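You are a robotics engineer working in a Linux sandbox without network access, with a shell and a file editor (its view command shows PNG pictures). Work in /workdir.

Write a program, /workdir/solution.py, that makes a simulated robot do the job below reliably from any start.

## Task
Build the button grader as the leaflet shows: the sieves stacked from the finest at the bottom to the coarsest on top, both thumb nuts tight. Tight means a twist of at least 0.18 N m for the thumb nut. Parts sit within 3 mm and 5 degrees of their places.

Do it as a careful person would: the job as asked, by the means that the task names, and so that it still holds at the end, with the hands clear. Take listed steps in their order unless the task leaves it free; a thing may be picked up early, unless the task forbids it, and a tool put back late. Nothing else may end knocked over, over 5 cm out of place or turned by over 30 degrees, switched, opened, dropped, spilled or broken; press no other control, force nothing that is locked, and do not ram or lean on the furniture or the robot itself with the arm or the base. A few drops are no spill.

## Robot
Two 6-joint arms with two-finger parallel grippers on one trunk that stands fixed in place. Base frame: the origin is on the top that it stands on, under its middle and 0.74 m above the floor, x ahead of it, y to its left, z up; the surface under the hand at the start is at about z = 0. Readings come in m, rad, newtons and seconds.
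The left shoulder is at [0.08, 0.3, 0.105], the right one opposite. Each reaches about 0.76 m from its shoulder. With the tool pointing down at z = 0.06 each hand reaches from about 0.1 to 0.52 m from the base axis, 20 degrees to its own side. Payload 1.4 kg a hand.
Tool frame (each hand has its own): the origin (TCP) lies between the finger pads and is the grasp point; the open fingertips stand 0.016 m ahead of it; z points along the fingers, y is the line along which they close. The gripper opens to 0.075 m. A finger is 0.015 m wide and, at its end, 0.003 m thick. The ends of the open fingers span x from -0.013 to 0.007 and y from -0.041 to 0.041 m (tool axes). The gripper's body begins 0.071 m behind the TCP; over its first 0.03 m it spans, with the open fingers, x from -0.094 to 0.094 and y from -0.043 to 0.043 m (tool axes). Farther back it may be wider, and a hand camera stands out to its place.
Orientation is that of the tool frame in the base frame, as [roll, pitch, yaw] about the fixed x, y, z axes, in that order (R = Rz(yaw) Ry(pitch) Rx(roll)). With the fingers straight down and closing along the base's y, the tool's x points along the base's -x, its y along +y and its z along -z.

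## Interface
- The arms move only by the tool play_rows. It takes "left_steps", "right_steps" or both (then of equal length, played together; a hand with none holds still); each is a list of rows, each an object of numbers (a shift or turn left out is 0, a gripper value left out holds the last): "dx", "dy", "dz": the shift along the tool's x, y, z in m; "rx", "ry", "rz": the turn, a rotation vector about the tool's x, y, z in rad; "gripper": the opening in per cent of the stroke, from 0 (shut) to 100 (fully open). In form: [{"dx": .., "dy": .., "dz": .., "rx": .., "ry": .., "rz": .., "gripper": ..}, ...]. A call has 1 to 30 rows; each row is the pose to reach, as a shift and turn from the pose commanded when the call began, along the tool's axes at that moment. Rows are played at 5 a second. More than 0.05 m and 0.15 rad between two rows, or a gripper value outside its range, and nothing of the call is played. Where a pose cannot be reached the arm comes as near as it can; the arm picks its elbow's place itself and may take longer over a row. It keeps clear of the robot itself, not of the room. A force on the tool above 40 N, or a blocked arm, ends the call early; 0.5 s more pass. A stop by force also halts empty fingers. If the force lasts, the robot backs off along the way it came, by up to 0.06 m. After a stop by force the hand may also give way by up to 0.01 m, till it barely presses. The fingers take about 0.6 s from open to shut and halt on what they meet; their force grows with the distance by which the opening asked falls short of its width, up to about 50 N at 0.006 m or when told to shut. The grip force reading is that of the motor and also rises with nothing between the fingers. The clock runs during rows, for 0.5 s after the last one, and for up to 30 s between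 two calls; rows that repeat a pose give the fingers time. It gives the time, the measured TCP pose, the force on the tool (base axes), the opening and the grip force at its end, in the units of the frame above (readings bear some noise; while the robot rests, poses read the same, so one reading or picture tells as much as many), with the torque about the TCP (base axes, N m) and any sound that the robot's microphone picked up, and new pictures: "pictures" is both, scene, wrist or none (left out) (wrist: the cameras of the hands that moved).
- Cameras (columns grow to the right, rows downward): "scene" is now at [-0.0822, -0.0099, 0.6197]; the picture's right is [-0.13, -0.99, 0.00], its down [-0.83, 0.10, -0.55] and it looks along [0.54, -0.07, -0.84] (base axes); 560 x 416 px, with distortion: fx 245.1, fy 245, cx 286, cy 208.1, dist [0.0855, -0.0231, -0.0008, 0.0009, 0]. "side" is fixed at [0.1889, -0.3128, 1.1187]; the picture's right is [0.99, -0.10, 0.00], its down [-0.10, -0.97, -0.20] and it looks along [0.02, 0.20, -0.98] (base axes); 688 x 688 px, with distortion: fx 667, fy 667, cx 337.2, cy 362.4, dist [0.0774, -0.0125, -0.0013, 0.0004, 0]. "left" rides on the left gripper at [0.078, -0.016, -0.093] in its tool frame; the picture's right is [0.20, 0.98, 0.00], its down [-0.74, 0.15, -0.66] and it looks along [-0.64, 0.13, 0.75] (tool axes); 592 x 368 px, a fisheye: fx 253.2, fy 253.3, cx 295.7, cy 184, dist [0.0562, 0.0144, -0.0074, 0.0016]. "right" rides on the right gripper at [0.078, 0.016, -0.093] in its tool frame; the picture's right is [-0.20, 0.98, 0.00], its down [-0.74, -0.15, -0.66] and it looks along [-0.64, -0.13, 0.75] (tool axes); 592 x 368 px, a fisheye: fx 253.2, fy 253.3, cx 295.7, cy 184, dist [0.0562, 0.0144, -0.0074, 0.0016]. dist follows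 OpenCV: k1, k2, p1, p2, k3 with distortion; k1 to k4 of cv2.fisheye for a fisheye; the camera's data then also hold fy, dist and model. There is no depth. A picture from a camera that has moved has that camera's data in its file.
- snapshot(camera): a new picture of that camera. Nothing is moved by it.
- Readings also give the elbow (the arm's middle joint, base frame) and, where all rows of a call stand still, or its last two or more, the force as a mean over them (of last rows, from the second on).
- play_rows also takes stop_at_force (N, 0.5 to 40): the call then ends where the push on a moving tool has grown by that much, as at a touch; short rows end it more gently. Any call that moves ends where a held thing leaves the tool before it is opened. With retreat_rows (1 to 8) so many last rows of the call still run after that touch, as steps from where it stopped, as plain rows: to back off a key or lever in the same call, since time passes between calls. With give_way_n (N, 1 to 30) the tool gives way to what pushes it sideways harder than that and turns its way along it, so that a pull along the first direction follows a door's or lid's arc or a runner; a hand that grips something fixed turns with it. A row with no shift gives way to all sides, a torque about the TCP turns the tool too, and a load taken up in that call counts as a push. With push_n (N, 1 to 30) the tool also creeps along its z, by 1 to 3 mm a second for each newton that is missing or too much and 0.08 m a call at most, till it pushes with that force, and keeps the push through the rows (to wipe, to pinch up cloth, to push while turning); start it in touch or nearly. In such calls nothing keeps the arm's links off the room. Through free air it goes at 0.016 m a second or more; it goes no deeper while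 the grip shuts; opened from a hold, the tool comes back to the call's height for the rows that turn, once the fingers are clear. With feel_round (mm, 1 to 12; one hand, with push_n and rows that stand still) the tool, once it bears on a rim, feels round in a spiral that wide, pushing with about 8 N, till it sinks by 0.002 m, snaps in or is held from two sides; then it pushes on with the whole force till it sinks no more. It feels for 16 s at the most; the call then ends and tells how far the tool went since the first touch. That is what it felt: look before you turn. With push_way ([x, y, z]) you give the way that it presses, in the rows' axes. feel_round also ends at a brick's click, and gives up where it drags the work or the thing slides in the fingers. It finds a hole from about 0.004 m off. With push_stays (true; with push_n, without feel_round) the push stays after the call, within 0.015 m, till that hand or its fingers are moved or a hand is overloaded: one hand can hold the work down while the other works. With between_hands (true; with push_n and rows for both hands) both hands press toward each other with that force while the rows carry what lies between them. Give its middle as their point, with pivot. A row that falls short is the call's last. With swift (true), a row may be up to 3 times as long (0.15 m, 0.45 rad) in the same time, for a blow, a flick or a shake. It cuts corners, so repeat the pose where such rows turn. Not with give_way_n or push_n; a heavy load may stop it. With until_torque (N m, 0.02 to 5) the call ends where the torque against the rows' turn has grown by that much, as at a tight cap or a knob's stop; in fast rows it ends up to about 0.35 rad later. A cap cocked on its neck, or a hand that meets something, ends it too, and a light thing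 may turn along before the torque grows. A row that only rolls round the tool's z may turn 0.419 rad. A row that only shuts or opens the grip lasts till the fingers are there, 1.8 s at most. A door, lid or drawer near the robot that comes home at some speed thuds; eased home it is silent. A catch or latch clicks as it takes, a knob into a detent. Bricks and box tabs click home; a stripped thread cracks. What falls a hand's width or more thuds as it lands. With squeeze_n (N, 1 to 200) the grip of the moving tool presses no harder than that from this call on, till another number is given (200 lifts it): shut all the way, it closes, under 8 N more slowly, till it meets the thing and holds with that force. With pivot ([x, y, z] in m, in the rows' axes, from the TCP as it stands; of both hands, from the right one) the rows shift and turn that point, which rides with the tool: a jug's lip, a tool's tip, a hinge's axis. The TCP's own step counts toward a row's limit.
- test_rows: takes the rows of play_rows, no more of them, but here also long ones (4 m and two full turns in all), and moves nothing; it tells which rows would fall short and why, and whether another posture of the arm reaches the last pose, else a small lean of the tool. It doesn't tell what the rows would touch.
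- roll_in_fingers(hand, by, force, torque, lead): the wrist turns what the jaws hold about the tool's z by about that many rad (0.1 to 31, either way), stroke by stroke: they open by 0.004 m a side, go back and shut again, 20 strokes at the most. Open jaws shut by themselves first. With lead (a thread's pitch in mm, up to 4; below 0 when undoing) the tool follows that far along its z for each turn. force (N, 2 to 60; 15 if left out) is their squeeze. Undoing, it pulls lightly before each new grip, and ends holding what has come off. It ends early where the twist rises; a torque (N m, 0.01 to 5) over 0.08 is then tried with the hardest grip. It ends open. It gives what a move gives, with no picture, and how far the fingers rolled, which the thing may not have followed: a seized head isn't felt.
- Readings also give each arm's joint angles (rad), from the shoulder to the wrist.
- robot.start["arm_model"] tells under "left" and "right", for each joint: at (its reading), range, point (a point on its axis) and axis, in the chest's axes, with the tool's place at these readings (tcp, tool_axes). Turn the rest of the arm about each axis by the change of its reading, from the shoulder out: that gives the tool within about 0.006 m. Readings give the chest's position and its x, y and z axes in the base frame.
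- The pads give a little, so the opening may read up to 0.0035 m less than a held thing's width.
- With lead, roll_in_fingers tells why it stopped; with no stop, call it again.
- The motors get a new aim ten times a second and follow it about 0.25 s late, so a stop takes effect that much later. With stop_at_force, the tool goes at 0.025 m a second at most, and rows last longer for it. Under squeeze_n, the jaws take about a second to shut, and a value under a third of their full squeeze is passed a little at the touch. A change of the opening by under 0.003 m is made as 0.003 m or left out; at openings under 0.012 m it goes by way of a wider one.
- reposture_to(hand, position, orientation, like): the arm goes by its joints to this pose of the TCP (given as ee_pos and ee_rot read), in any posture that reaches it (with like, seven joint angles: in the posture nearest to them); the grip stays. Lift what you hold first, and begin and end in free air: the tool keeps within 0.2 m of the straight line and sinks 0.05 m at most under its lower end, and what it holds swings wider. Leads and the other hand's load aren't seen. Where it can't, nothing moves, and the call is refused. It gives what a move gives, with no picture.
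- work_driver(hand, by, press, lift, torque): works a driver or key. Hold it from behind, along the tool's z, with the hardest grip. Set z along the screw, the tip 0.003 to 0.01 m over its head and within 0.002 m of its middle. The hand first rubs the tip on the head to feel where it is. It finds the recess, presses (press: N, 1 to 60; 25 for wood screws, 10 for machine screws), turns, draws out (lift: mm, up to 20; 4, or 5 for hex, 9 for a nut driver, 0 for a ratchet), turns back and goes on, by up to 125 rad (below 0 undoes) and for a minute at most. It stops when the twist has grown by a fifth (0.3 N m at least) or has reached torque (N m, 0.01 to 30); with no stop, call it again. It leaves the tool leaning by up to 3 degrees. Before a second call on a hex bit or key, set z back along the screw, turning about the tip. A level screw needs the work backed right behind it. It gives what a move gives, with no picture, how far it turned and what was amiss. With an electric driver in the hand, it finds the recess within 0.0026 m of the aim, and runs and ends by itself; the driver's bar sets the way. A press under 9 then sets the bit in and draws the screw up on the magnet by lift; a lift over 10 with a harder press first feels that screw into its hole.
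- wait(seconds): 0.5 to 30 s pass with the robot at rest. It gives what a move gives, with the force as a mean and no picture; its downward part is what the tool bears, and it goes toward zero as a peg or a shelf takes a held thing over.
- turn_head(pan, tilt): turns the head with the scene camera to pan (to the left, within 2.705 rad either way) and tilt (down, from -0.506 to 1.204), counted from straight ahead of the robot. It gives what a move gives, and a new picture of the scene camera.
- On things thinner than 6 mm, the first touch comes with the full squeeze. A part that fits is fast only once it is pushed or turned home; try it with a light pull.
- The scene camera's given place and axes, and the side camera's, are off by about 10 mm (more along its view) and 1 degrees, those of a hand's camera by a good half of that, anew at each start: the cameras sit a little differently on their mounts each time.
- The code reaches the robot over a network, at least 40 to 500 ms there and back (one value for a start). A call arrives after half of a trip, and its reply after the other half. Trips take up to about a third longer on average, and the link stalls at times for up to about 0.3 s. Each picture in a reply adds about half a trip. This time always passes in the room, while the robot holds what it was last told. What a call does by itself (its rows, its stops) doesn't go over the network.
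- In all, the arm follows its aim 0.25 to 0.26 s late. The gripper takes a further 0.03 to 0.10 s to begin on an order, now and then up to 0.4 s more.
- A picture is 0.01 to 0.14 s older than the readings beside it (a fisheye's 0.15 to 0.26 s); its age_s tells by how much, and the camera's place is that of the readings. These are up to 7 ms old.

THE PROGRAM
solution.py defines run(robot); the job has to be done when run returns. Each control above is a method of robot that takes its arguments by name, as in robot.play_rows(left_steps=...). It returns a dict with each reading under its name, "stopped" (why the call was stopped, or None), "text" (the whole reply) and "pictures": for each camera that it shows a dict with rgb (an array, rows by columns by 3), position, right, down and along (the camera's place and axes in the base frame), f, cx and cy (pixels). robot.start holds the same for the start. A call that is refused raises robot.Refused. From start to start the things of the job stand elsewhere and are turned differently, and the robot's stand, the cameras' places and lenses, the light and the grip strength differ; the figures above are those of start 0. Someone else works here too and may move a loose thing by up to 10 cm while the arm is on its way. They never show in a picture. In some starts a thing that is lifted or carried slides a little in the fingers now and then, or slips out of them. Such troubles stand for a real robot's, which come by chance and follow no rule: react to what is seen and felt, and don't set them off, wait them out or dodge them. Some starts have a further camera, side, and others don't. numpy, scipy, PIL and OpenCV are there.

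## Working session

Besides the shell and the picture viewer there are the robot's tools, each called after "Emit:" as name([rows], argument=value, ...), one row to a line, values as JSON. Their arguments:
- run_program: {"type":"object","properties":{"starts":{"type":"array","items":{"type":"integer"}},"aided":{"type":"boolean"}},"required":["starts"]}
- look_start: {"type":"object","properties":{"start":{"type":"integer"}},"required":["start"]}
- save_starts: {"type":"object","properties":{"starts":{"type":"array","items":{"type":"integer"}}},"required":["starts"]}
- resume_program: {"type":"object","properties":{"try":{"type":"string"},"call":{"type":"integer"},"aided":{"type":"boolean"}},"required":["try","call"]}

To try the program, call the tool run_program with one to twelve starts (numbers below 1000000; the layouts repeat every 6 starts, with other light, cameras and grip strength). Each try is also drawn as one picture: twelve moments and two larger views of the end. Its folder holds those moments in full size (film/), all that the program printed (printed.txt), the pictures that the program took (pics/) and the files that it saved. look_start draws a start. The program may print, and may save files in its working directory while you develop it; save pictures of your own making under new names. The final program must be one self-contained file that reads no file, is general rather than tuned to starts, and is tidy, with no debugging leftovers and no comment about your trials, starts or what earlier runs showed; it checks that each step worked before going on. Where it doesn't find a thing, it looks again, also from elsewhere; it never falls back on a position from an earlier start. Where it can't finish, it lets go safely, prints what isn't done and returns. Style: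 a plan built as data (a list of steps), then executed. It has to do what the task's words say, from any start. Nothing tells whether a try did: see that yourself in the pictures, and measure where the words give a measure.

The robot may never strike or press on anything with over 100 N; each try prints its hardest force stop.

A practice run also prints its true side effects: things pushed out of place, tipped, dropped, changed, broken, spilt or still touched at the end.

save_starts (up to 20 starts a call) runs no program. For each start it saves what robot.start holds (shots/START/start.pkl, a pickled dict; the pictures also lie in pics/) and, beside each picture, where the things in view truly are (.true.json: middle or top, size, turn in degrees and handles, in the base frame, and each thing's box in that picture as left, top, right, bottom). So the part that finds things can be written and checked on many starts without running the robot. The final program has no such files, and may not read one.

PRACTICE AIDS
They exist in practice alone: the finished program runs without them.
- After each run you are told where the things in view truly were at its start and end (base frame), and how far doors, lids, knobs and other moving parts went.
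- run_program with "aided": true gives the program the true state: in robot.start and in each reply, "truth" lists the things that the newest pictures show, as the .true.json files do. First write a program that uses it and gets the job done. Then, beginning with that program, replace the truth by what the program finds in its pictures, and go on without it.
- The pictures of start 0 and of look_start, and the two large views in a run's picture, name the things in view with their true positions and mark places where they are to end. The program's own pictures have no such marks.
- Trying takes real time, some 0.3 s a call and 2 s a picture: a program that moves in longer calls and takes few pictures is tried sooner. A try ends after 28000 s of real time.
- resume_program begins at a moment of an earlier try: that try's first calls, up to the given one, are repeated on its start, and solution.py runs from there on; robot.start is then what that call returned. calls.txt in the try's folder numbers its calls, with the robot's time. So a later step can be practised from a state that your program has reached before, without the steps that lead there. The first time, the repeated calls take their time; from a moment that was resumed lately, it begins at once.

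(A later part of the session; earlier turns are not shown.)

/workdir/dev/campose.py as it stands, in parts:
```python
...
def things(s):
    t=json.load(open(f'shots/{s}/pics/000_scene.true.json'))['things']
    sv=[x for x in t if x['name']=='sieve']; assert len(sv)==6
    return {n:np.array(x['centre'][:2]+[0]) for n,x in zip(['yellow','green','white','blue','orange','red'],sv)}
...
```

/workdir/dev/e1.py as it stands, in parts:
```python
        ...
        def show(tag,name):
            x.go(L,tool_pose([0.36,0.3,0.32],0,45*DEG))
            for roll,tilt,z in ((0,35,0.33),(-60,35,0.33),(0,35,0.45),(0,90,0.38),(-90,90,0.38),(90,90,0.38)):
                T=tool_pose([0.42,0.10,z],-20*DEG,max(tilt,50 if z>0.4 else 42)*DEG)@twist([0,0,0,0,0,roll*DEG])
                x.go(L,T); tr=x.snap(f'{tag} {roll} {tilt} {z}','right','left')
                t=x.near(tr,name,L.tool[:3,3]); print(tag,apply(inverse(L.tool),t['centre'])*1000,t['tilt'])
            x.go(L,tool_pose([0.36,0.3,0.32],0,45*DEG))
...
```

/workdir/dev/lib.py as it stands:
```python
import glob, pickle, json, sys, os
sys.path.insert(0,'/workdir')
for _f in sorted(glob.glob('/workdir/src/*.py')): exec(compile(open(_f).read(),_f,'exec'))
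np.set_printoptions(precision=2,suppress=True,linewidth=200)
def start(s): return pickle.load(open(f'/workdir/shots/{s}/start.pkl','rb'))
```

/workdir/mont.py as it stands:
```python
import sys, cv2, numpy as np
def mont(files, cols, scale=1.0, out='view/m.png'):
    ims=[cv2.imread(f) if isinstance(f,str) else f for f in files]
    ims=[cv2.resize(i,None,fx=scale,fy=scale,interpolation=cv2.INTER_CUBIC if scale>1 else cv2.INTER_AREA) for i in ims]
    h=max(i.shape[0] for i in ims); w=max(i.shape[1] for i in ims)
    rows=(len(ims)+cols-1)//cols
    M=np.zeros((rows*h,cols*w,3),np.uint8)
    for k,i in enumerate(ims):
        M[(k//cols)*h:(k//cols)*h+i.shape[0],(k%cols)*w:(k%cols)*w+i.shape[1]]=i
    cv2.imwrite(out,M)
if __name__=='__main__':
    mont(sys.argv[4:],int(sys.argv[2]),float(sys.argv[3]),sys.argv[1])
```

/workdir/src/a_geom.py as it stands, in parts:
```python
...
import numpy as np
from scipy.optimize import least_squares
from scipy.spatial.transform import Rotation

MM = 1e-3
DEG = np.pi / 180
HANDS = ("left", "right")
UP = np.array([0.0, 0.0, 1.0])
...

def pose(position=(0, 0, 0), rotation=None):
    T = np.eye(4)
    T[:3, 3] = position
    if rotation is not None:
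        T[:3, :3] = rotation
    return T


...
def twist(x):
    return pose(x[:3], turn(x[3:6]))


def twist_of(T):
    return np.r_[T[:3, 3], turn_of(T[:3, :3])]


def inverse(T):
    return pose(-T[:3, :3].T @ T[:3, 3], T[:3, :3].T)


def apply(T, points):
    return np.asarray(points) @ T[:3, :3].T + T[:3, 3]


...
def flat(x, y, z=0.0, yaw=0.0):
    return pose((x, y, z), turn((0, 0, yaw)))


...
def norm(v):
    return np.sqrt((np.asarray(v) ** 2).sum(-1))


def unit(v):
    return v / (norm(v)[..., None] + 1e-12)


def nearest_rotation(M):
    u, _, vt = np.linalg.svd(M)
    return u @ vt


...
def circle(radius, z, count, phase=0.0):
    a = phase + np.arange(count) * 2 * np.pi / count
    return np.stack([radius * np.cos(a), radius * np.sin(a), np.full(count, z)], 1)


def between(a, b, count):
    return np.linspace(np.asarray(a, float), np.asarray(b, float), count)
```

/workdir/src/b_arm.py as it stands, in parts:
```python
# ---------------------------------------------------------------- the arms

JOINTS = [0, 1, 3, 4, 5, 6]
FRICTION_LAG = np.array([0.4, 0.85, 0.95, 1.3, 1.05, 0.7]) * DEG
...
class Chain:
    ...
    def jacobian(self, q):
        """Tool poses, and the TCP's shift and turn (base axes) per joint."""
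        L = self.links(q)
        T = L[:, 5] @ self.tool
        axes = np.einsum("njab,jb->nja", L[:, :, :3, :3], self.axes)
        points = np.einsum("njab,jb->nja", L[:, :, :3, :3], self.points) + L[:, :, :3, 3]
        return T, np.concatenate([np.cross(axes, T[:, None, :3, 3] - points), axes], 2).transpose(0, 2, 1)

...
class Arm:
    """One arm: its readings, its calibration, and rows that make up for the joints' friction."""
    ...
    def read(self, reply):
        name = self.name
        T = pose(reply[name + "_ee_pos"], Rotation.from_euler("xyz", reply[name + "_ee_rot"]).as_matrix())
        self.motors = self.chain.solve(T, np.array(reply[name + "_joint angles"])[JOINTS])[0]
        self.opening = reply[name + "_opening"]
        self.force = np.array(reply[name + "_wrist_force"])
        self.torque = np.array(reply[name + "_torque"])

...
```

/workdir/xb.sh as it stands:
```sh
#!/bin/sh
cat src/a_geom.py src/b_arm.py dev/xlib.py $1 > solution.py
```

View /workdir/view/a.png

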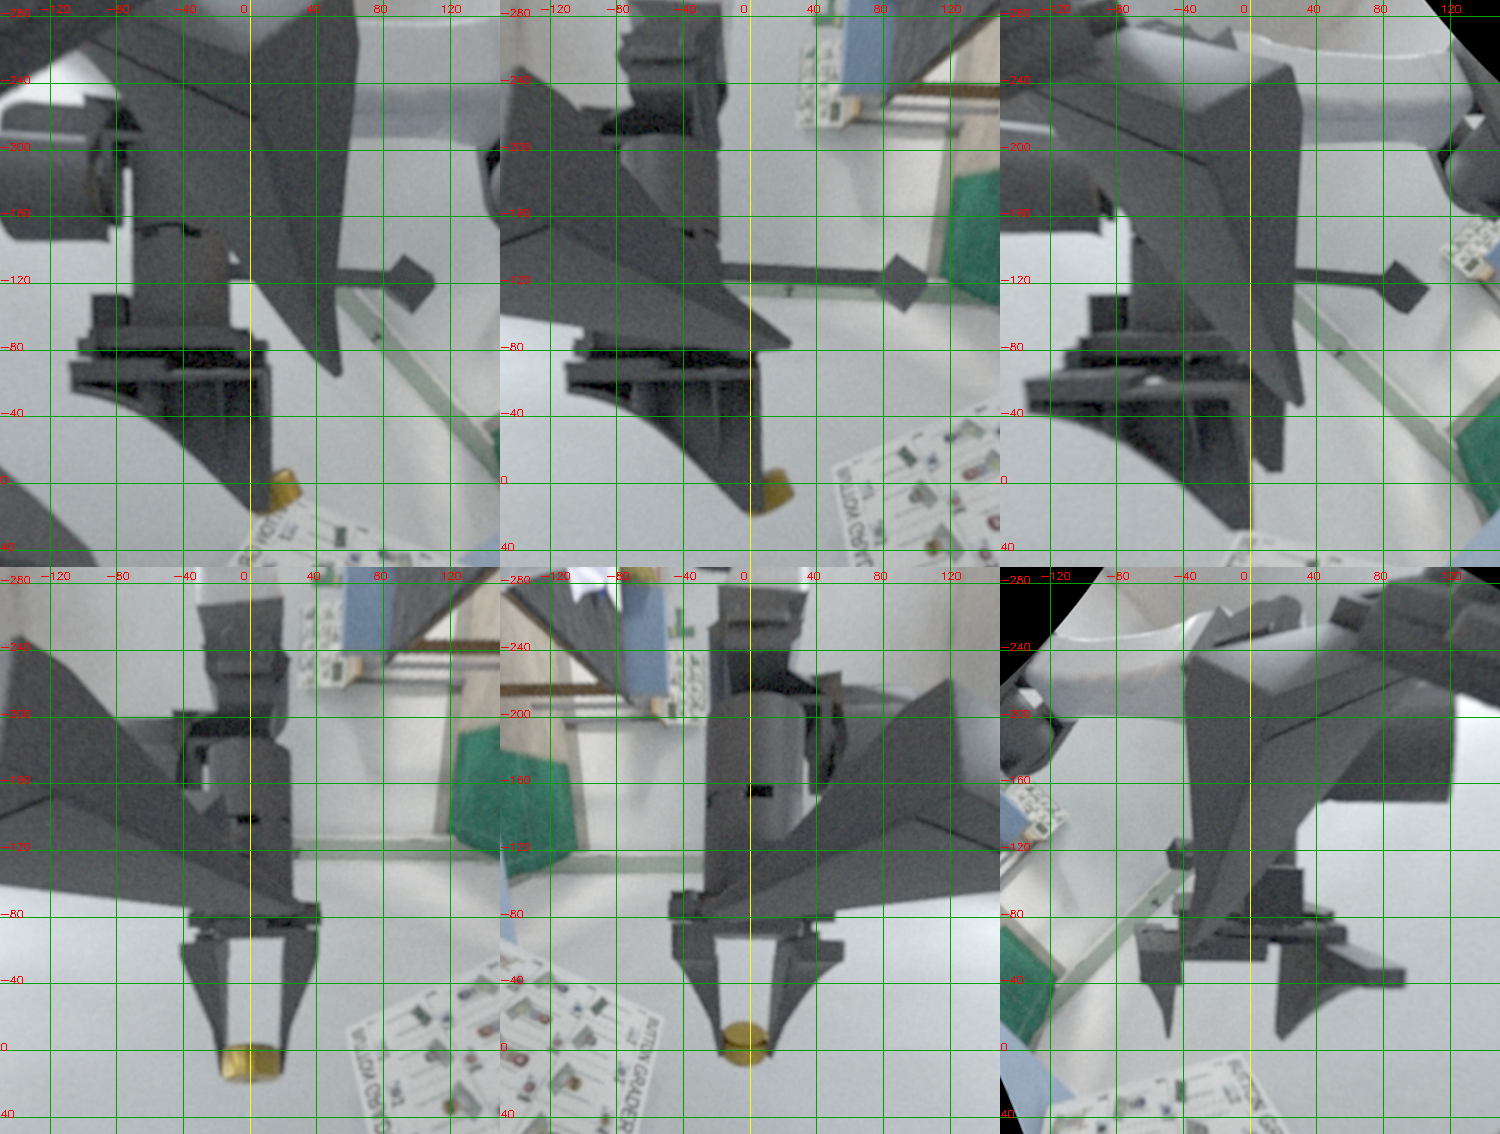

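```bash
cd /workdir
cat > src/c_shapes.py <<'EOF'
# ---------------------------------------------------------------- the parts

def colour(rgb, spread, darkest, brightest):
    """Hue, its spread, and the range of brightness relative to a picture's typical one."""
    r, g, b = rgb
    return np.array([(r - g) / (r + g + b + 30), (b - g) / (r + g + b + 30), spread, darkest, brightest], np.float32)


COLOURS = {
    "yellow": colour((170, 130, 15), 0.09, 0.2, 3.0),
    "green": colour((25, 95, 35), 0.08, 0.1, 2.0),
    "white": colour((170, 172, 175), 0.03, 0.8, 5.0),
    "blue": colour((20, 45, 130), 0.09, 0.1, 2.0),
    "orange": colour((170, 75, 20), 0.07, 0.2, 3.0),
    "red": colour((130, 25, 30), 0.09, 0.1, 2.0),
    "grey": colour((98, 101, 106), 0.025, 0.45, 1.6),
    "steel": colour((98, 101, 108), 0.035, 0.4, 5.0),
    "black": colour((20, 20, 22), 0.05, 0.01, 0.35),
    "moss": colour((42, 62, 52), 0.035, 0.2, 0.9),
    "wood": colour((140, 100, 58), 0.05, 0.3, 2.0),
    "brass": colour((130, 95, 18), 0.09, 0.2, 3.0),
}
HAIR = 0.2 * MM


class Tube:
    """An upright cylinder, hollow if it has an inner radius; sizes in mm."""

    def __init__(self, tint, radius, bottom, top, inner=0.0, x=0.0):
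        self.tint = COLOURS[tint]
        self.radius, self.inner, self.bottom, self.top = radius * MM, inner * MM, bottom * MM, top * MM
        self.centre = np.array([x * MM, 0, 0])
        rows = []
        for r, way in ((self.radius, 1), (self.inner, -1))[:2 if inner else 1]:
            out = circle(1.0, 0.0, int(np.clip(r / MM * 2, 16, 80)))
            for z, up in ((self.bottom, -1), (self.top, 1)):
                rows.append(np.stack([self.centre + r * out + z * UP, way * out, 0 * out + up * UP,
                                      np.cross(UP, out) * 2 * np.pi * r / len(out)], 1))
        self.creases = np.vstack(rows)
        rings = [(radius + inner) / 2] if inner else [0.3 * radius, 0.7 * radius]
        self.face = self.centre + np.vstack([circle(r * MM, self.top, 16) for r in rings])

    def flanks(self, eye):
        away = eye - self.centre
        count = int(2 + (self.top - self.bottom) / (4 * MM))
        step = (self.top - self.bottom) / count
        angles = np.arctan2(away[1], away[0]) + np.array([-1, 1]) * np.arccos(min(1.0, self.radius / norm(away[:2])))
        out = np.repeat(np.stack([np.cos(angles), np.sin(angles), np.zeros(2)], 1), count, 0)
        heights = np.tile(self.bottom + step * (np.arange(count) + 0.5), 2)
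        return np.stack([self.centre + self.radius * out + np.outer(heights, UP), out, out, 0 * out + step * UP], 1)

    def blocks(self, eye, points):
        ray = points - eye + 1e-9
        a, b = (self.bottom + HAIR - eye[2]) / ray[:, 2], (self.top - HAIR - eye[2]) / ray[:, 2]
        enter, leave = np.maximum(np.minimum(a, b), 0), np.minimum(np.maximum(a, b), 1)
        start, ray = (eye - self.centre)[:2], ray[:, :2]
        nearest = np.clip(-(ray @ start) / (ray * ray).sum(1), enter, np.maximum(enter, leave))
        least, first, last = (norm(start + t[:, None] * ray) for t in (nearest, enter, leave))
        return (enter < leave) & (least < self.radius - HAIR) & (np.maximum(first, last) > self.inner + HAIR * bool(self.inner))

    def distance(self, points):
        r = norm((points - self.centre)[..., :2])
        side = np.maximum(r - self.radius, self.inner - r if self.inner else -1.0)
        up = np.maximum(points[..., 2] - self.top, self.bottom - points[..., 2])
        return np.hypot(np.maximum(side, 0), np.maximum(up, 0)) + np.minimum(np.maximum(side, up), 0)


class Slab:
    """A level box about the part's axis; sizes in mm."""

    def __init__(self, tint, length, width, bottom, top):
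        self.tint = COLOURS[tint]
        self.top = top * MM
        self.centre = np.array([0, 0, (bottom + top) / 2]) * MM
        self.half = np.array([length, width, top - bottom]) * MM / 2
        rows = []
        for along, a, b in (np.roll(np.eye(3), k, 0) for k in range(3)):
            count = int(2 + self.half @ along / (2.5 * MM))
            spots = np.outer((2 * np.arange(count) + 1) / count - 1, along)
            for i, j in itertools.product((-1, 1), repeat=2):
                rows.append(np.stack([self.centre + (spots + i * a + j * b) * self.half, 0 * spots + i * a, 0 * spots + j * b,
                                      0 * spots + along * self.half * 2 / count], 1))
        self.creases = np.vstack(rows)
        self.face = self.centre + self.half * np.array(list(itertools.product(np.linspace(-0.9, 0.9, 12), (-0.6, 0, 0.6), (1,))))

    def flanks(self, eye):
        return np.zeros((0, 4, 3))

    def blocks(self, eye, points):
        ray = points - eye + 1e-9
        a, b = (self.centre - self.half + HAIR - eye) / ray, (self.centre + self.half - HAIR - eye) / ray
        return np.maximum(np.minimum(a, b).max(1), 0) < np.minimum(np.maximum(a, b).min(1), 1)

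    def distance(self, points):
        beyond = np.abs(points - self.centre) - self.half
        return norm(np.maximum(beyond, 0)) + np.minimum(beyond.max(-1), 0)


class Shape:
    """A part as solids above its underside; the first solid is the one that it is sought by."""

    def __init__(self, *solids, period=0.0):
        self.solids = solids
        self.period = period
        self.corners = np.vstack([s.creases[::3, 0] for s in solids])
        self.height = self.corners[:, 2].max()
        self.radius = norm(self.corners[:, :2]).max()

    def blocks(self, eye, points):
        return np.any([s.blocks(eye, points) for s in self.solids], axis=0)

    def distance(self, points):
        return np.min([s.distance(points) for s in self.solids], axis=0)

    def outline(self, eye):
        """Where the part stands out from what lies behind it: points, steps along, ways out, colours."""
        found = []
        for solid in self.solids:
            facing = np.einsum("nkj,nj->nk", solid.creases[:, 1:3], eye - solid.creases[:, 0])
            rows = np.vstack([solid.creases[facing.prod(1) < 0], solid.flanks(eye)])
            points, steps = rows[:, 0], rows[:, 3]
            out = unit(np.cross(steps, points - eye))
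            out *= np.sign((out * (rows[:, 1] + rows[:, 2])).sum(1, keepdims=True))
            past = eye + 4 * (points - eye + 0.005 * out * norm(points - eye)[:, None])
            keep = ~self.blocks(eye, points)
            for other in self.solids:
                if other.tint is solid.tint:
                    keep &= ~other.blocks(eye, past)
            found.append(np.hstack([points, steps, out, np.tile(solid.tint, (len(points), 1))])[keep])
        return np.split(np.vstack(found), [3, 6, 9], axis=1)


POST_X = 86.0
PLATE_TOP = 8.0
SHOULDER = 202.0
STUD_TOP = 237.0
SPIGOT = 4.0
SIEVE_COLOURS = ("yellow", "green", "white", "blue", "orange", "red")

BASE = Shape(Slab("moss", 216, 128, 0, PLATE_TOP),
             *(Tube("steel", 7, PLATE_TOP, SHOULDER, x=x) for x in (-POST_X, POST_X)),
             *(Tube("steel", 4, SHOULDER, STUD_TOP, x=x) for x in (-POST_X, POST_X)), period=np.pi)
PAN = Shape(Tube("grey", 50, 0, 26, inner=47), Tube("grey", 47, 0, 3), Tube("grey", 10, 0, 3))
LID = Shape(Tube("grey", 50, SPIGOT, 8), Tube("grey", 46, 0, SPIGOT), Tube("black", 13, 8, 28))
BAR = Shape(Slab("wood", 208, 28, 0, 14), period=np.pi)
WASHER = Shape(Tube("black", 11.5, 0, 10))
NUT = Shape(Tube("brass", 14, 16, 18), Tube("brass", 16, 0, 16))
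SIEVES = {tint: Shape(Tube(tint, 50, SPIGOT, 30, inner=47), Tube(tint, 46, 0, SPIGOT + 1, inner=42)) for tint in SIEVE_COLOURS}


EOF
cat > src/d_view.py <<'EOF'
# ---------------------------------------------------------------- pictures

TABLE_HUE = np.array([-0.056, 0.068])


class Lens:
    def __init__(self, picture):
        self.focal = np.array([picture["f"], picture.get("fy", picture["f"])])
        self.centre = np.array([picture["cx"], picture["cy"]])
        self.k = np.array(picture.get("dist", np.zeros(5)), float)
        self.fisheye = picture.get("model") == "fisheye"

    def project(self, points):
        x, y, z, k = points[..., 0], points[..., 1], points[..., 2], self.k
        if self.fisheye:
            r = np.hypot(x, y) + 1e-12
            angle = np.minimum(np.arctan2(r, z), 1.7)
            s = angle * angle
            scale = angle * (1 + s * (k[0] + s * (k[1] + s * (k[2] + s * k[3])))) / r
            return np.stack([x * scale, y * scale], -1) * self.focal + self.centre
        x, y = x / np.maximum(z, MM), y / np.maximum(z, MM)
        s = np.minimum(x * x + y * y, 3.0)
        scale = 1 + s * (k[0] + s * (k[1] + s * k[4]))
        return np.stack([x * scale + 2 * k[2] * x * y + k[3] * (s + 2 * x * x),
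                         y * scale + 2 * k[3] * x * y + k[2] * (s + 2 * y * y)], -1) * self.focal + self.centre

    def slopes(self, points):
        """Pixels, and their change with the points."""
        pixels = self.project(points)
        return pixels, np.stack([(self.project(points + 1e-6 * e) - pixels) / 1e-6 for e in np.eye(3)], -1)


def sample(image, pixels):
    grid = pixels.reshape(len(pixels), -1, 2).astype(np.float32)
    found = cv2.remap(image, grid[..., 0], grid[..., 1], cv2.INTER_LINEAR, borderMode=cv2.BORDER_REPLICATE)
    return found.reshape(pixels.shape[:-1] + image.shape[2:])


def hue_of(rgb):
    return (rgb[..., ::2] - rgb[..., 1:2]) / (rgb.sum(-1, keepdims=True) + 30)


def peaks(values):
    """For each row, the place of its greatest value, to a fraction of a step."""
    rows, at = np.arange(len(values)), np.clip(values.argmax(1), 1, values.shape[1] - 2)
    a, b, c = values[rows, at - 1], values[rows, at], values[rows, at + 1]
    return at + np.clip(0.5 * (a - c) / np.minimum(a - 2 * b + c, -1e-6), -1, 1), np.where((b >= a) & (b >= c), b, 0)


class View:
    """One picture, with the pixels marked that the robot itself does not cover."""

    def __init__(self, picture, camera):
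        self.camera = camera
        self.lens = Lens(picture)
        self.rgb = cv2.GaussianBlur(picture["rgb"].astype(np.float32), (0, 0), 0.7)
        self.clear = np.zeros(self.rgb.shape[:2], np.uint8)
        self.clear[3:-3, 3:-3] = 1
        if self.lens.fisheye:
            self.clear &= cv2.circle(0 * self.clear, tuple(map(int, self.lens.centre)), int(1.14 * self.lens.focal[0]), 1, -1)
        self.level = 1.0

    def expose(self):
        self.level = float(np.median(self.rgb.sum(-1)[self.clear > 0])) if self.clear.any() else 1.0

    def pixels(self, points):
        return self.lens.project(apply(inverse(self.camera.pose), points))

    def shows(self, pixels):
        return sample(self.clear, np.round(pixels)) > 0

    def cover_hull(self, points, margin):
        """Strike out the outline of points given in the camera's own frame."""
        blend = np.linspace(0, 1, 5)[:, None, None, None]
        pixels = self.lens.project((points[:, None] * blend + points[None] * (1 - blend)).reshape(-1, 3))
        hull = cv2.convexHull(np.round(pixels).astype(np.int32))
        cv2.fillConvexPoly(self.clear, hull, 0)
        cv2.polylines(self.clear, [hull], True, 0, 2 * margin)

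    def cover_balls(self, centres, radii):
        local = apply(inverse(self.camera.pose), centres)
        for point, radius in zip(local, radii):
            if point[2] > 0.3 * norm(point):
                across = unit(np.cross(point, [0.1, 1.0, 0.0]))
                rim = circle(1.1 * radius, 0.0, 8)[:, :2] @ np.array([across, np.cross(unit(point), across)])
                hull = cv2.convexHull(np.clip(np.round(self.lens.project(point + rim)), -4000, 4000).astype(np.int32))
                cv2.fillConvexPoly(self.clear, hull, 0)

    def likeness(self, rgb, tint):
        """From 0 to 1: how much pixels look like a colour."""
        off = hue_of(rgb) - self.camera.cast - tint[..., :2]
        level = (rgb.sum(-1) + 1) / self.level
        beyond = np.log(level / np.clip(level, tint[..., 3], tint[..., 4]))
        return np.exp(-0.5 * ((off * off).sum(-1) / tint[..., 2] ** 2 + (beyond / 0.2) ** 2))

    def contrast(self, pixels, normals, tints, gap):
        """From 0 to 1: how much pixels look like the border of a colour."""
        inside, outside = sample(self.rgb, pixels - gap * normals), sample(self.rgb, pixels + gap * normals)
        step = norm(inside - outside) / (inside.sum(-1) + outside.sum(-1) + 60)
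        return self.likeness(inside, tints) * (1 - 0.5 * self.likeness(outside, tints)) * step / (step + 0.015)

    def borders(self, pixels, normals, tints, reach):
        """How far out along each normal the colour's border lies, and whether there is one."""
        offsets = np.arange(-reach - 2.0, reach + 2.1, 0.5)
        line = pixels[:, None] + offsets[:, None] * normals[:, None]
        sideways = normals[:, None, ::-1] * (1, -1)
        rgb = sum(sample(self.rgb, line + k * sideways) for k in (-1, 0, 1)) / 3
        slope = norm(rgb[:, 4:-1] - rgb[:, 2:-3] + rgb[:, 5:] - rgb[:, 1:-4])
        middles = offsets[3:-2]
        fitting = self.likeness(rgb[:, :-5], tints[:, None]) * np.sqrt(slope) * (1 - 0.3 * (middles / (reach + 1)) ** 2)
        at, strength = peaks(np.where(np.abs(middles - middles[fitting.argmax(1), None]) <= 1.5, slope, slope.max() * 0 + 1e-3))
        return np.interp(at, np.arange(len(middles)), middles), (strength > 0.05 * self.level) & (fitting.max(1) > 1.0)


EOF
```

```text
(no output)
```

```bash
cd /workdir && python3 - <<'EOF'
s=open('src/d_view.py').read()
a=s.index('def peaks'); b=s.index('class View')
s=s[:a]+s[b:]
a=s.index('    def borders')
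s=s[:a]+'''    def borders(self, pixels, normals, tints, reach):
        """How far out along each normal the colour's border lies, and whether there is one."""
        offsets = np.arange(-reach - 2.0, reach + 2.1, 0.5)
        line = pixels[:, None] + offsets[:, None] * normals[:, None]
        sideways = normals[:, None, ::-1] * (1, -1)
        rgb = sum(sample(self.rgb, line + k * sideways) for k in (-1, 0, 1)) / 3
        slope = norm(rgb[:, 4:] - rgb[:, :-4]) / self.level
        before, here, after, offsets = slope[:, :-2], slope[:, 1:-1], slope[:, 2:], offsets[3:-3]
        merit = (here >= np.maximum(before, after)) * self.likeness(rgb[:, :-6], tints[:, None]) * np.sqrt(here)
        best = np.arange(len(merit)), (merit * (1 - 0.4 * (offsets / (reach + 0.5)) ** 2)).argmax(1)
        finer = 0.25 * (before - after)[best] / np.minimum((before - 2 * here + after)[best], -1e-6)
        return offsets[best[1]] + np.clip(finer, -0.5, 0.5), (merit[best] > 0.025) & (here[best] > 0.016)


'''
open('src/d_view.py','w').write(s)
s=open('src/b_arm.py').read()
s=s.replace('''# ---------------------------------------------------------------- the arms

JOINTS''','''# ---------------------------------------------------------------- the arms

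JOINTS''')
open('src/b_arm.py','w').write(s)
s=open('src/a_geom.py').read()
s=s.replace('''def apply(T, points):''','''def adjoint(T):
    R = T[:3, :3]
    return np.block([[R, np.cross(T[:3, 3], R.T).T], [np.zeros((3, 3)), R]])


def apply(T, points):''')
s=s.replace("from scipy.optimize import least_squares\n","")
open('src/a_geom.py','w').write(s)
EOF
cat > src/e_scene.py <<'EOF'
# ---------------------------------------------------------------- where everything is

STATES = 6 * 22
OFFSET_SPREAD = np.array([1.0, 2.0, 3.0, 3.0, 2.5, 2.5]) * DEG
PLAY_SPREAD = np.array([0.2, 0.3, 0.35, 0.5, 0.6, 0.8]) * DEG
TABLE_FROM, TABLE_TO, CELL = np.array([0.0, -0.72]), np.array([0.7, 0.72]), 2 * MM


def spread(shift, lift, lean, yaw):
    """Standard deviations of a pose, from mm and degrees."""
    return np.array([shift * MM, shift * MM, lift * MM, lean * DEG, lean * DEG, yaw * DEG])


class Filter:
    """A Kalman filter whose state is handed out in blocks of six."""

    def __init__(self):
        self.x, self.P, self.used = np.zeros(STATES), np.zeros((STATES, STATES)), 0

    def allot(self, deviations):
        at = slice(self.used, self.used + 6)
        self.used += 6
        self.loosen(at, deviations)
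        return at

    def loosen(self, at, deviations):
        self.P[at, at] += np.diag(np.square(deviations))

    def fade(self, at, kept, deviations):
        self.x[at] *= kept
        self.P[at] *= np.reshape(kept, (-1, 1))
        self.P[:, at] *= kept
        self.loosen(at, deviations * np.sqrt(1 - np.square(kept)))

    def correct(self, prior, slopes, weight, pull):
        """Set the state from a prior and evidence on slopes @ state; gives the change of the covariance."""
        gain = self.P @ slopes.T @ np.linalg.inv(np.eye(6) + weight @ slopes @ self.P @ slopes.T)
        self.x[:] = prior + gain @ (pull + weight @ slopes @ (self.x - prior))
        change = gain @ weight @ slopes @ self.P
        return (change + change.T) / 2


class Ground:
    pose = np.eye(4)
    slopes = np.zeros((6, STATES))


class Hand:
    """The true place of an arm's tool: its readings, a constant offset of each joint, and a play that comes and goes."""

    def __init__(self, estimate, arm):
        self.arm = arm
        self.offset, self.play = estimate.allot(OFFSET_SPREAD), estimate.allot(PLAY_SPREAD)
        arm.offset, arm.play = estimate.x[self.offset], estimate.x[self.play]

    @property
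    def pose(self):
        return self.arm.tool

    @property
    def slopes(self):
        T, J = (a[0] for a in self.arm.chain.jacobian(self.arm.joints))
        slopes = np.zeros((6, STATES))
        slopes[:, self.offset] = slopes[:, self.play] = adjoint(pose(T[:3, 3])) @ J
        return slopes


class Frame:
    """A pose that is estimated relative to a parent."""

    def __init__(self, estimate):
        self.estimate, self.at = estimate, estimate.allot(np.zeros(6))
        self.parent, self.nominal = None, np.eye(4)

    @property
    def local(self):
        return self.nominal @ twist(self.estimate.x[self.at])

    @property
    def pose(self):
        return self.parent.pose @ self.local

    @property
    def slopes(self):
        slopes = self.parent.slopes.copy()
        slopes[:, self.at] += adjoint(self.pose)
        return slopes

    def put(self, parent, local, deviations):
        self.parent, self.nominal = parent, local
        self.estimate.fade(self.at, np.zeros(6), deviations)

    def loosen(self, deviations):
        self.estimate.loosen(self.at, deviations)

    def hang_on(self, parent):
        """Stay in place, but ride with another parent from now on."""
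        T, change = self.pose, np.eye(STATES)
        change[self.at] = adjoint(inverse(T)) @ (self.slopes - parent.slopes)
        self.estimate.P = change @ self.estimate.P @ change.T
        self.estimate.x[self.at] = 0
        self.parent, self.nominal = parent, inverse(parent.pose) @ T

    def expect(self, local, deviations):
        """Take it as known that the pose is near this one."""
        weight = np.diag(1 / np.square(deviations))
        pull = weight @ twist_of(inverse(self.local) @ local)
        self.estimate.P -= self.estimate.correct(self.estimate.x.copy(), np.eye(STATES)[self.at], weight, pull)


class Camera(Frame):
    def __init__(self, estimate):
        super().__init__(estimate)
        self.cast = np.zeros(2, np.float32)


class Thing(Frame):
    def __init__(self, estimate, name, shape):
        super().__init__(estimate)
        self.name, self.shape = name, shape

    @property
    def known(self):
        return self.parent is not None


class Fingers:
    """The edges of a hand's own fingers, by which its camera is calibrated."""

    EDGES = np.array([[[[6.6, -2.8, 15.3], [7.0, -7.5, -11.6]], [[7.0, -7.5, -11.6], [7.1, -25.5, -54.0]],
                       [[7.1, -25.5, -54.0], [6.1, -25.8, -61.1]], [[-4.2, 0.7, 16.1], [-52.8, -2.5, -38.4]]],
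                      [[[7.0, 3.5, 12.3], [7.4, 7.4, -11.9]], [[7.4, 7.4, -11.9], [7.0, 23.3, -49.1]],
                       [[7.0, 23.3, -49.1], [5.8, 24.2, -68.5]], [[-4.1, -0.5, 15.2], [-52.5, 2.4, -38.6]]]]) * MM
    HULLS = [np.array([[7, 0, 16], [7, 3, 16], [-4, 0, 16], [-4, 3, 16], [7, 7.5, -12], [7, 0, -12], [-30, 0, -12], [-30, 7.5, -12]]) * MM,
             np.array([[7, 7.5, -12], [7, 0, -12], [-30, 0, -12], [7, 26, -54], [7, 26, -71], [7, 0, -71], [-53, 0, -38],
                       [-95, 0, -56], [-60, 0, -71], [-50, 26, -60]]) * MM]
    PLATE = np.array([[7, -62, -63], [7, 62, -63], [7, -62, -95], [7, 62, -95], [-60, -62, -63], [-60, 62, -63]]) * MM

    def __init__(self, hand):
        self.hand, self.shape = hand, self

    @property
    def pose(self):
        return self.hand.pose

    @property
    def slopes(self):
        return self.hand.slopes

    def outline(self, eye):
        arm, rows = self.hand.arm, []
        for way, edges in zip((-1, 1), self.EDGES):
            for (a, b), count, out in zip(edges, (8, 14, 4, 14), (way, way, way, -way)):
                rows += [[p + (0, way * arm.opening / 2, 0), (b - a) / count, (0, out, 0)] for p in between(0.85 * a + 0.15 * b, 0.15 * a + 0.85 * b, count)]
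        rows = np.array(rows) * (1, arm.side, 1)
        return rows[:, 0], rows[:, 1], rows[:, 2], np.tile(COLOURS["finger"], (len(rows), 1))

    def hulls(self):
        return [self.PLATE] + [(hull + (0, self.hand.arm.opening / 2, 0)) * (1, way, 1) for hull in self.HULLS for way in (-1, 1)]


class Trace:
    """The part of a thing's outline that a view should show."""

    def __init__(self, view, thing, others):
        T, C = thing.pose, view.camera.pose
        points, steps, outs, tints = thing.shape.outline(apply(inverse(T), C[:3, 3]))
        points = apply(T, points)
        pixels, slopes = view.lens.slopes(apply(inverse(C), points))
        slopes = slopes @ C[:3, :3].T
        along, out = (np.einsum("nkj,nj->nk", slopes, v @ T[:3, :3].T) for v in (steps, outs))
        normals = unit(along[:, ::-1] * (1, -1))
        normals *= np.sign((normals * out).sum(1, keepdims=True))
        keep = view.shows(pixels) & ~hidden(C[:3, 3], points, others)
        push = np.einsum("nk,nkj->nj", normals, slopes)
        self.pixels, self.normals, self.tints = pixels[keep], normals[keep], tints[keep]
        self.rows = np.hstack([push, np.cross(points, push)])[keep]
        self.weights = np.minimum(1.0, norm(along) / 4)[keep]
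        self.share = keep.mean()
        self.slopes = thing.slopes - view.camera.slopes


def hidden(eye, points, things):
    blocked = np.zeros(len(points), bool)
    for thing in things:
        T = inverse(thing.pose)
        blocked |= thing.shape.blocks(apply(T, eye), apply(T, points))
    return blocked


class Scene:
    """Keeps the cameras' calibration and the parts' poses, and fits them to the outlines in pictures."""

    def __init__(self, arms):
        self.estimate = Filter()
        self.hands = {name: Hand(self.estimate, arm) for name, arm in arms.items()}
        self.cameras = {name: Camera(self.estimate) for name in HANDS + ("scene",)}
        for name, hand in self.hands.items():
            self.cameras[name].put(hand, hand.arm.mount, spread(6, 10, 0.7, 0.7))
        shapes = {"base": BASE, **SIEVES, "bar": BAR, "lid": LID, "pan": PAN,
                  "nut 1": NUT, "nut 2": NUT, "washer 1": WASHER, "washer 2": WASHER}
        self.things = {name: Thing(self.estimate, name, shape) for name, shape in shapes.items()}
        self.base = self.things["base"]

    def moved(self, arm, travel):
        self.estimate.fade(self.hands[arm.name].play, np.exp(-travel / (15 * DEG)), PLAY_SPREAD)

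    def known(self):
        return [thing for thing in self.things.values() if thing.known]

    def view(self, name, picture):
        camera = self.cameras[name]
        if name == "scene":
            given = pose(picture["position"], nearest_rotation(np.column_stack([picture[k] for k in ("right", "down", "along")])))
            if camera.parent is None or not np.allclose(given, camera.nominal, atol=MM):
                camera.put(Ground, given, spread(8, 14, 0.9, 0.9))
        view = View(picture, camera)
        for other, hand in self.hands.items():
            centres, radii = balls(hand.arm, hand.arm.joints, hand.arm.opening)
            if other == name:
                for hull in Fingers(hand).hulls():
                    view.cover_hull(apply(inverse(camera.local), hull), 3)
            own = ARM_BALLS if other == name else slice(None)
            view.cover_balls(centres[0, own], radii[own] + 4 * MM)
        view.expose()
        return view

    def in_front(self, view, thing):
        """The other things that may hide some of this one."""
        eye = view.camera.pose[:3, 3]

        def cone(t):
            middle = apply(t.pose, UP * t.shape.height / 2) - eye
            size = np.hypot(t.shape.radius, t.shape.height / 2)
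            return unit(middle), np.arcsin(size / norm(middle)) if size < norm(middle) else np.pi

        way, width = cone(thing)
        return [t for t in self.known() if t is not thing and np.arccos(np.clip(cone(t)[0] @ way, -1, 1)) < width + cone(t)[1]]

    def best_shift(self, view, trace, radius):
        step = max(1.5, radius / 9)
        shifts = step * np.mgrid[-9:10, -9:10].reshape(2, -1).T
        shifts = shifts[norm(shifts) <= radius]
        some = slice(None, None, 1 + len(trace.pixels) // 70)
        pixels = trace.pixels[some] + shifts[:, None]
        score = (view.contrast(pixels, trace.normals[some], trace.tints[some], max(1.5, 0.7 * step)) * view.shows(pixels)) @ trace.weights[some]
        return shifts[np.argmax(score * (1 - 0.2 * (norm(shifts) / radius) ** 2))], step

    def align(self, view, thing, others, reaches, shift=np.zeros(2)):
        """Fit the state to a thing's outline; gives the share of it that is there, and the change of the covariance."""
        prior = self.estimate.x.copy()
        for reach in reaches:
            trace = Trace(view, thing, others)
            if len(trace.pixels) < 8:
                return 0.0, 0.0
            offsets, found = view.borders(trace.pixels + shift, trace.normals, trace.tints, reach)
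            rows, start = np.c_[trace.rows, np.ones(len(offsets))], self.estimate.x.copy()
            misses, offsets, shift = offsets, offsets + trace.normals @ shift, np.zeros(2)
            for _ in range(3):
                weights = found * trace.weights / (1 + (misses / max(0.5, reach / 3)) ** 2)
                weights *= min(1.0, 16 / trace.weights.sum()) / 0.35 ** 2
                weight, pull = rows.T @ (weights[:, None] * rows), rows.T @ (weights * offsets)
                blur = weight[6] / (weight[6, 6] + 1 / 0.3 ** 2)
                self.estimate.x[:] = start
                change = self.estimate.correct(prior, trace.slopes, (weight - np.outer(blur, weight[6]))[:6, :6], (pull - blur * pull[6])[:6])
                misses = offsets - trace.rows @ trace.slopes @ (self.estimate.x - start)
        return (found & (np.abs(misses) < 1.2)) @ trace.weights / trace.weights.sum(), change

    def resemblance(self, view, thing, others):
        """How well the faces of a thing have their colours, at the worst."""
        T, eye, worst = thing.pose, view.camera.pose[:3, 3], 1.0
        for solid in thing.shape.solids:
            points = apply(T, solid.face)
            pixels = view.pixels(points)
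            seen = view.shows(pixels) & ~hidden(eye, points, others + [thing])
            if seen.mean() > 0.4 and solid.top < 0.1:
                worst = min(worst, view.likeness(sample(view.rgb, pixels[seen]), solid.tint).mean())
        return worst

    def match(self, view, thing, widest=60.0, keep=True):
        """Look for a thing where it should be; gives a score from 0 to 1, or None if the view cannot show it."""
        others = self.in_front(view, thing)
        trace = Trace(view, thing, others)
        if trace.weights.sum() < 5 or len(trace.pixels) < 10:
            return None
        scatter = trace.rows @ trace.slopes
        radius = min(widest, 2 + 3.5 * np.sqrt(((scatter @ self.estimate.P) * scatter).sum(1).mean()))
        shift, step = self.best_shift(view, trace, radius)
        prior = self.estimate.x.copy()
        support, change = self.align(view, thing, others, [min(8.0, 2 + radius / 4), 3.0, 2.0], shift)
        score = support * min(1.0, 2.5 * self.resemblance(view, thing, others))
        if keep and score > 0.45:
            self.estimate.P -= change
        else:
            self.estimate.x[:] = prior
        return score if score > 0.45 or trace.share > 0.5 else None

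    def observe(self, view):
        return {thing: self.match(view, thing) for thing in self.known()}

    def calibrate(self, name, picture):
        """Fit a hand camera's mount to the fingers, seen against a plain background."""
        view, prior = View(picture, self.cameras[name]), self.estimate.x.copy()
        view.expose()
        support, change = self.align(view, Fingers(self.hands[name]), [], [36.0, 28.0, 20.0, 12.0, 8.0, 5.0, 3.0, 2.0])
        if support > 0.7:
            self.estimate.P -= change
        else:
            self.estimate.x[:] = prior
        return support

    def plan_view(self, view, height):
        """The picture as seen from above at a height, and the cells of it that nothing known takes up."""
        grid = np.stack(np.meshgrid(*(np.arange(a, b, CELL) for a, b in zip(TABLE_FROM, TABLE_TO)), [height], indexing="ij"), -1)[:, :, 0]
        pixels, eye = view.pixels(grid), view.camera.pose[:3, 3]
        free = view.clear.copy()
        for thing in self.known():
            for solid in thing.shape.solids:
                hull = np.clip(view.pixels(apply(thing.pose, solid.creases[::3, 0])), -4000, 4000)
                cv2.fillConvexPoly(free, cv2.convexHull(np.round(hull).astype(np.int32)), 0)
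        steep = norm(grid[..., :2] - eye[:2]) < 2.5 * (eye[2] - height)
        return grid, sample(view.rgb, pixels), (sample(free, np.round(pixels)) > 0) & steep

    def balance(self, view):
        """Take a camera's colour cast from the table top."""
        _, rgb, free = self.plan_view(view, 0.0)
        off = hue_of(rgb[free]) - TABLE_HUE
        off = off[norm(off) < 0.045]
        if len(off) > 2000:
            view.camera.cast = np.median(off, axis=0).astype(np.float32)

    def candidates(self, view, shape, count=3):
        solid = shape.solids[0]
        grid, rgb, free = self.plan_view(view, solid.top)
        likeness = (view.likeness(rgb, solid.tint) * free).astype(np.float32)
        reach = int(shape.radius / CELL) + 10
        around = np.stack(np.meshgrid(*[np.arange(-reach, reach + 1) * CELL] * 2, [solid.top - HAIR], indexing="ij"), -1)[:, :, 0]
        yaws, scores = np.arange(0, shape.period + 1e-3, 7.5 * DEG), []
        for yaw in yaws:
            distance = solid.distance(apply(flat(0, 0, 0, -yaw), around))
            face, halo = distance < 0.5 * MM, (distance > 6 * MM) & (distance < 16 * MM)
            scores.append(cv2.filter2D(likeness, -1, face / face.sum() - 0.8 * halo / halo.sum(), borderType=cv2.BORDER_CONSTANT))
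        score, found = np.max(scores, axis=0), []
        while len(found) < count and score.max() > 0.12:
            at = np.unravel_index(score.argmax(), score.shape)
            found.append(flat(*grid[at][:2], 0.0, yaws[np.argmax([s[at] for s in scores])]))
            score[norm(grid - grid[at]) < 0.02] = 0
        return found

    def search(self, view, thing):
        """Look for a lost thing all over the table; tells whether it was found."""
        best, vague = (0.6, None), spread(25, 0.1, 0.1, 6 if thing.shape.period else 0)
        for guess in self.candidates(view, thing.shape):
            thing.put(Ground, guess, vague)
            best = max(best, (self.match(view, thing, 8.0, keep=False) or 0.0, guess), key=lambda b: b[0])
        thing.parent = None
        if best[1] is not None:
            thing.put(Ground, best[1], vague)
            self.match(view, thing, 8.0)
        return thing.known


EOF
python3 - <<'EOF'
s=open('/workdir/src/c_shapes.py').read()
s=s.replace('''    "moss":''','''    "finger": colour((45, 45, 47), 0.06, 0.01, 0.6),
    "moss":''')
open('/workdir/src/c_shapes.py','w').write(s)
EOF
cat > src/f_space.py <<'EOF'
# ---------------------------------------------------------------- keeping clear

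FINGER_BALLS = np.array([(x, thick / 2, z, r) for z, thick, r, xs in (
    (13, 3, 3, (-1.5, 4)), (7, 4, 3.5, (-8, -2, 4)), (-2, 6, 4.5, (-16, -7, 3)), (-13, 8, 5.5, (-26, -17, -8, 2)),
    (-27, 13, 8, (-36, -25, -13, -1)), (-43, 20, 11, (-55, -38, -21, -4)), (-61, 25, 13, (-84, -65, -46, -26, -6)))
    for x in xs]) * MM
GRIPPER_BALLS = np.array([(x, y, -82, 14) for x in (-83, -58, -31, -5) for y in (-30, 0, 30)]
                         + [(-44, 0, z, 31) for z in (-112, -137, -162, -187)] + [(-82, 0, -102, 16)]
                         + [(x, -x / 6, -124, 9) for x in (-5, 13, 31, 49, 67)] + [(92, -16, -117, 21)]) * MM
ARM_BALLS = slice(0, 21)


def arm_balls(chain):
    """Balls round an arm's links at its reference posture: the link of each, its centre and its radius."""
    foot, shoulder, elbow, wrist, swivel, _ = chain.points
    forearm, pitch, ahead = unit(wrist - elbow), chain.axes[2], chain.axes[4]
    crook = elbow + 0.06 * (0.24 * forearm + 0.97 * np.cross(forearm, pitch))
    return ([(0, foot * (1, 1, 0) + 0.03 * UP, 0.05), (0, shoulder, 0.055)]
            + [(1, p, 0.043) for p in between(shoulder, elbow, 7)[1:-1]] + [(1, elbow, 0.055)]
            + [(2, p, 0.036) for p in between(crook, wrist, 9)[:-1]] + [(2, wrist, 0.042)]
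            + [(3, (wrist + swivel) / 2, 0.036), (3, swivel + 0.01 * ahead, 0.036), (3, swivel + 0.036 * ahead, 0.038),
               (4, swivel - 0.04 * ahead, 0.036)])


def balls(arm, q, opening):
    """Centres of the balls round an arm and its hand, for each posture, and their radii."""
    links, centres, radii = map(np.array, zip(*arm_balls(arm.chain)))
    finger = FINGER_BALLS + (0, opening / 2, 0, 0)
    hand = np.vstack([finger, finger * (1, -1, 1, 1), GRIPPER_BALLS * (1, arm.side, 1, 1)])
    links = np.r_[links, np.full(len(hand), 5)]
    centres = np.vstack([centres, apply(arm.chain.tool, hand[:, :3])])
    frames = arm.chain.links(q)[:, links]
    return np.einsum("nkab,kb->nka", frames[..., :3, :3], centres) + frames[..., :3, 3], np.r_[radii, hand[:, 3]]


EOF
cat > dev/vis.py <<'EOF'
from lib import *
from mont import mont
TRUE={'grader base':['base'],'catch pan':['pan'],'sieve':list(SIEVE_COLOURS),'grader lid':['lid'],'clamp bar':['bar'],'rubber washer':['washer 1','washer 2'],'thumb nut':['nut 1','nut 2']}
def truth_of(things):
    out={}; n={}
    for t in things:
        if t['name'] in TRUE:
            k=n.get(t['name'],0); n[t['name']]=k+1; out[TRUE[t['name']][k]]=t
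    return out
def true_pose(t): return flat(t['centre'][0],t['centre'][1],t['foot_top_z'][0],t['yaw']*DEG)
def errs(scene,tr):
    o={}
    for t in scene.known():
        c=apply(t.pose,UP*t.shape.height/2)
        o[t.name]=min([(c-v['centre'])*1000 for k,v in tr.items() if k.split()[0]==t.name.split()[0]],key=norm,default=np.zeros(3))
    return o
def overlay(scene,view,rgb,zoom=2,mask=True,things=None,gamma=1.0):
    im=(255*(rgb[...,::-1]/255)**gamma).astype(np.uint8); im=cv2.resize(im,None,fx=zoom,fy=zoom,interpolation=cv2.INTER_CUBIC)
    if mask:
        c,_=cv2.findContours(cv2.resize(view.clear,None,fx=zoom,fy=zoom,interpolation=cv2.INTER_NEAREST),cv2.RETR_LIST,cv2.CHAIN_APPROX_NONE); cv2.drawContours(im,c,-1,(255,0,255),1)
    for t in things or scene.known():
        tr=Trace(view,t,scene.in_front(view,t) if isinstance(t,Thing) else [])
        if len(tr.pixels)==0: continue
        off,ok=view.borders(tr.pixels,tr.normals,tr.tints,2.0); ok&=np.abs(off)<1.2
        for p,k in zip(tr.pixels,ok): cv2.circle(im,tuple(np.round((p+0.5)*zoom-0.5).astype(int).tolist()),1,(0,255,0) if k else (0,0,255),-1)
    return im
def fresh(st):
    arms={h:Arm(h,st) for h in HANDS}; return arms,Scene(arms)
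EOF
cat > dev/t3.py <<'EOF'
from vis import *
import time
ims=[]
for s in range(20):
    st=start(s); arms,sc=fresh(st); t0=time.time()
    tr=truth_of(json.load(open(f'shots/{s}/pics/000_scene.true.json'))['things'])
    v=sc.view('scene',st['pictures']['scene']); sc.balance(v)
    for t in sc.things.values(): sc.search(v,t)
    e=errs(sc,tr); sco=sc.observe(v)
    print(s,round(time.time()-t0,1),v.camera.cast*100,' '.join(f"{t.name[:3]}:{norm(e[t.name]):.0f}/{(sco[t] or 0)*100:.0f}" if t.known else f'{t.name[:3]}:--' for t in sc.things.values()))
    if s in (0,4): ims.append(overlay(sc,v,st['pictures']['scene']['rgb'],1.6))
mont(ims,2,1,'view/a.png')
EOF
python3 dev/t3.py
```

```text
0 1.7 [ 0.42 -1.13] bas:3/71 yel:-- gre:-- whi:2/83 blu:-- ora:-- red:-- bar:-- lid:-- pan:-- nut:-- nut:-- was:92/100 was:118/0
1 1.8 [-0.74  0.58] bas:13/65 yel:-- gre:-- whi:15/88 blu:-- ora:-- red:-- bar:-- lid:-- pan:-- nut:17/77 nut:169/66 was:90/100 was:349/62
2 1.8 [ 0.71 -1.53] bas:8/65 yel:-- gre:-- whi:10/95 blu:-- ora:-- red:-- bar:-- lid:5/100 pan:-- nut:168/68 nut:132/62 was:485/70 was:486/65
3 1.8 [-0.06  0.69] bas:11/72 yel:-- gre:-- whi:11/90 blu:-- ora:-- red:-- bar:-- lid:13/99 pan:663/87 nut:12/94 nut:160/72 was:11/100 was:13/92
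4 1.7 [-0.01 -0.95] bas:14/67 yel:-- gre:-- whi:12/88 blu:-- ora:-- red:-- bar:2/65 lid:18/99 pan:-- nut:22/86 nut:215/55 was:295/64 was:246/66
5 1.7 [ 0.84 -1.7 ] bas:4/74 yel:-- gre:-- whi:3/93 blu:-- ora:-- red:-- bar:-- lid:-- pan:601/64 nut:184/67 nut:-- was:2/100 was:104/100
6 1.8 [ 0.56 -0.18] bas:14/74 yel:-- gre:-- whi:12/90 blu:-- ora:-- red:-- bar:-- lid:21/94 pan:580/75 nut:191/64 nut:-- was:286/90 was:502/65
7 1.7 [ 1.01 -1.3 ] bas:13/66 yel:-- gre:-- whi:7/88 blu:-- ora:-- red:-- bar:-- lid:23/87 pan:526/68 nut:157/60 nut:5/88 was:490/66 was:7/100
8 1.7 [-0.13  0.64] bas:3/75 yel:-- gre:-- whi:5/90 blu:-- ora:-- red:-- bar:-- lid:-- pan:-- nut:-- nut:-- was:99/100 was:518/64
9 1.7 [-0.47  2.31] bas:2/74 yel:-- gre:-- whi:2/86 blu:-- ora:-- red:-- bar:-- lid:-- pan:659/80 nut:3/84 nut:-- was:148/100 was:6/97
10 1.7 [ 1.93 -2.23] bas:1/72 yel:-- gre:-- whi:2/85 blu:-- ora:-- red:-- bar:-- lid:2/100 pan:-- nut:4/83 nut:206/63 was:-- was:--
11 1.7 [ 1.38 -1.27] bas:8/72 yel:-- gre:-- whi:4/89 blu:-- ora:-- red:-- bar:-- lid:-- pan:598/67 nut:-- nut:-- was:97/100 was:6/100
12 1.7 [ 0.83 -0.74] bas:11/69 yel:-- gre:-- whi:10/92 blu:-- ora:-- red:-- bar:-- lid:17/93 pan:-- nut:-- nut:-- was:17/100 was:--
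13 1.8 [0.44 0.25] bas:5/72 yel:-- gre:-- whi:5/95 blu:-- ora:-- red:-- bar:6/62 lid:-- pan:582/74 nut:176/70 nut:5/86 was:498/81 was:90/100
14 1.7 [ 0.8  -1.15] bas:14/67 yel:-- gre:-- whi:13/92 blu:-- ora:-- red:-- bar:28/72 lid:15/94 pan:-- nut:189/68 nut:176/77 was:-- was:--
15 1.6 [ 0.21 -1.32] bas:5/66 yel:-- gre:-- whi:7/93 blu:-- ora:-- red:-- bar:7/64 lid:-- pan:-- nut:139/71 nut:9/86 was:152/100 was:200/93
16 1.7 [ 1.26 -0.46] bas:19/62 yel:-- gre:-- whi:20/85 blu:-- ora:-- red:-- bar:-- lid:-- pan:547/77 nut:175/68 nut:214/69 was:106/100 was:--
17 1.7 [ 1.65 -1.16] bas:9/75 yel:-- gre:-- whi:11/93 blu:-- ora:-- red:-- bar:-- lid:-- pan:613/72 nut:-- nut:-- was:109/100 was:280/63
18 1.7 [ 0.11 -0.69] bas:11/70 yel:-- gre:-- whi:12/89 blu:-- ora:-- red:-- bar:-- lid:-- pan:734/65 nut:185/58 nut:-- was:92/100 was:280/94
19 1.7 [ 0.87 -1.2 ] bas:1/63 yel:-- gre:-- whi:2/91 blu:-- ora:-- red:-- bar:3/70 lid:-- pan:-- nut:158/66 nut:-- was:88/100 was:498/69
```

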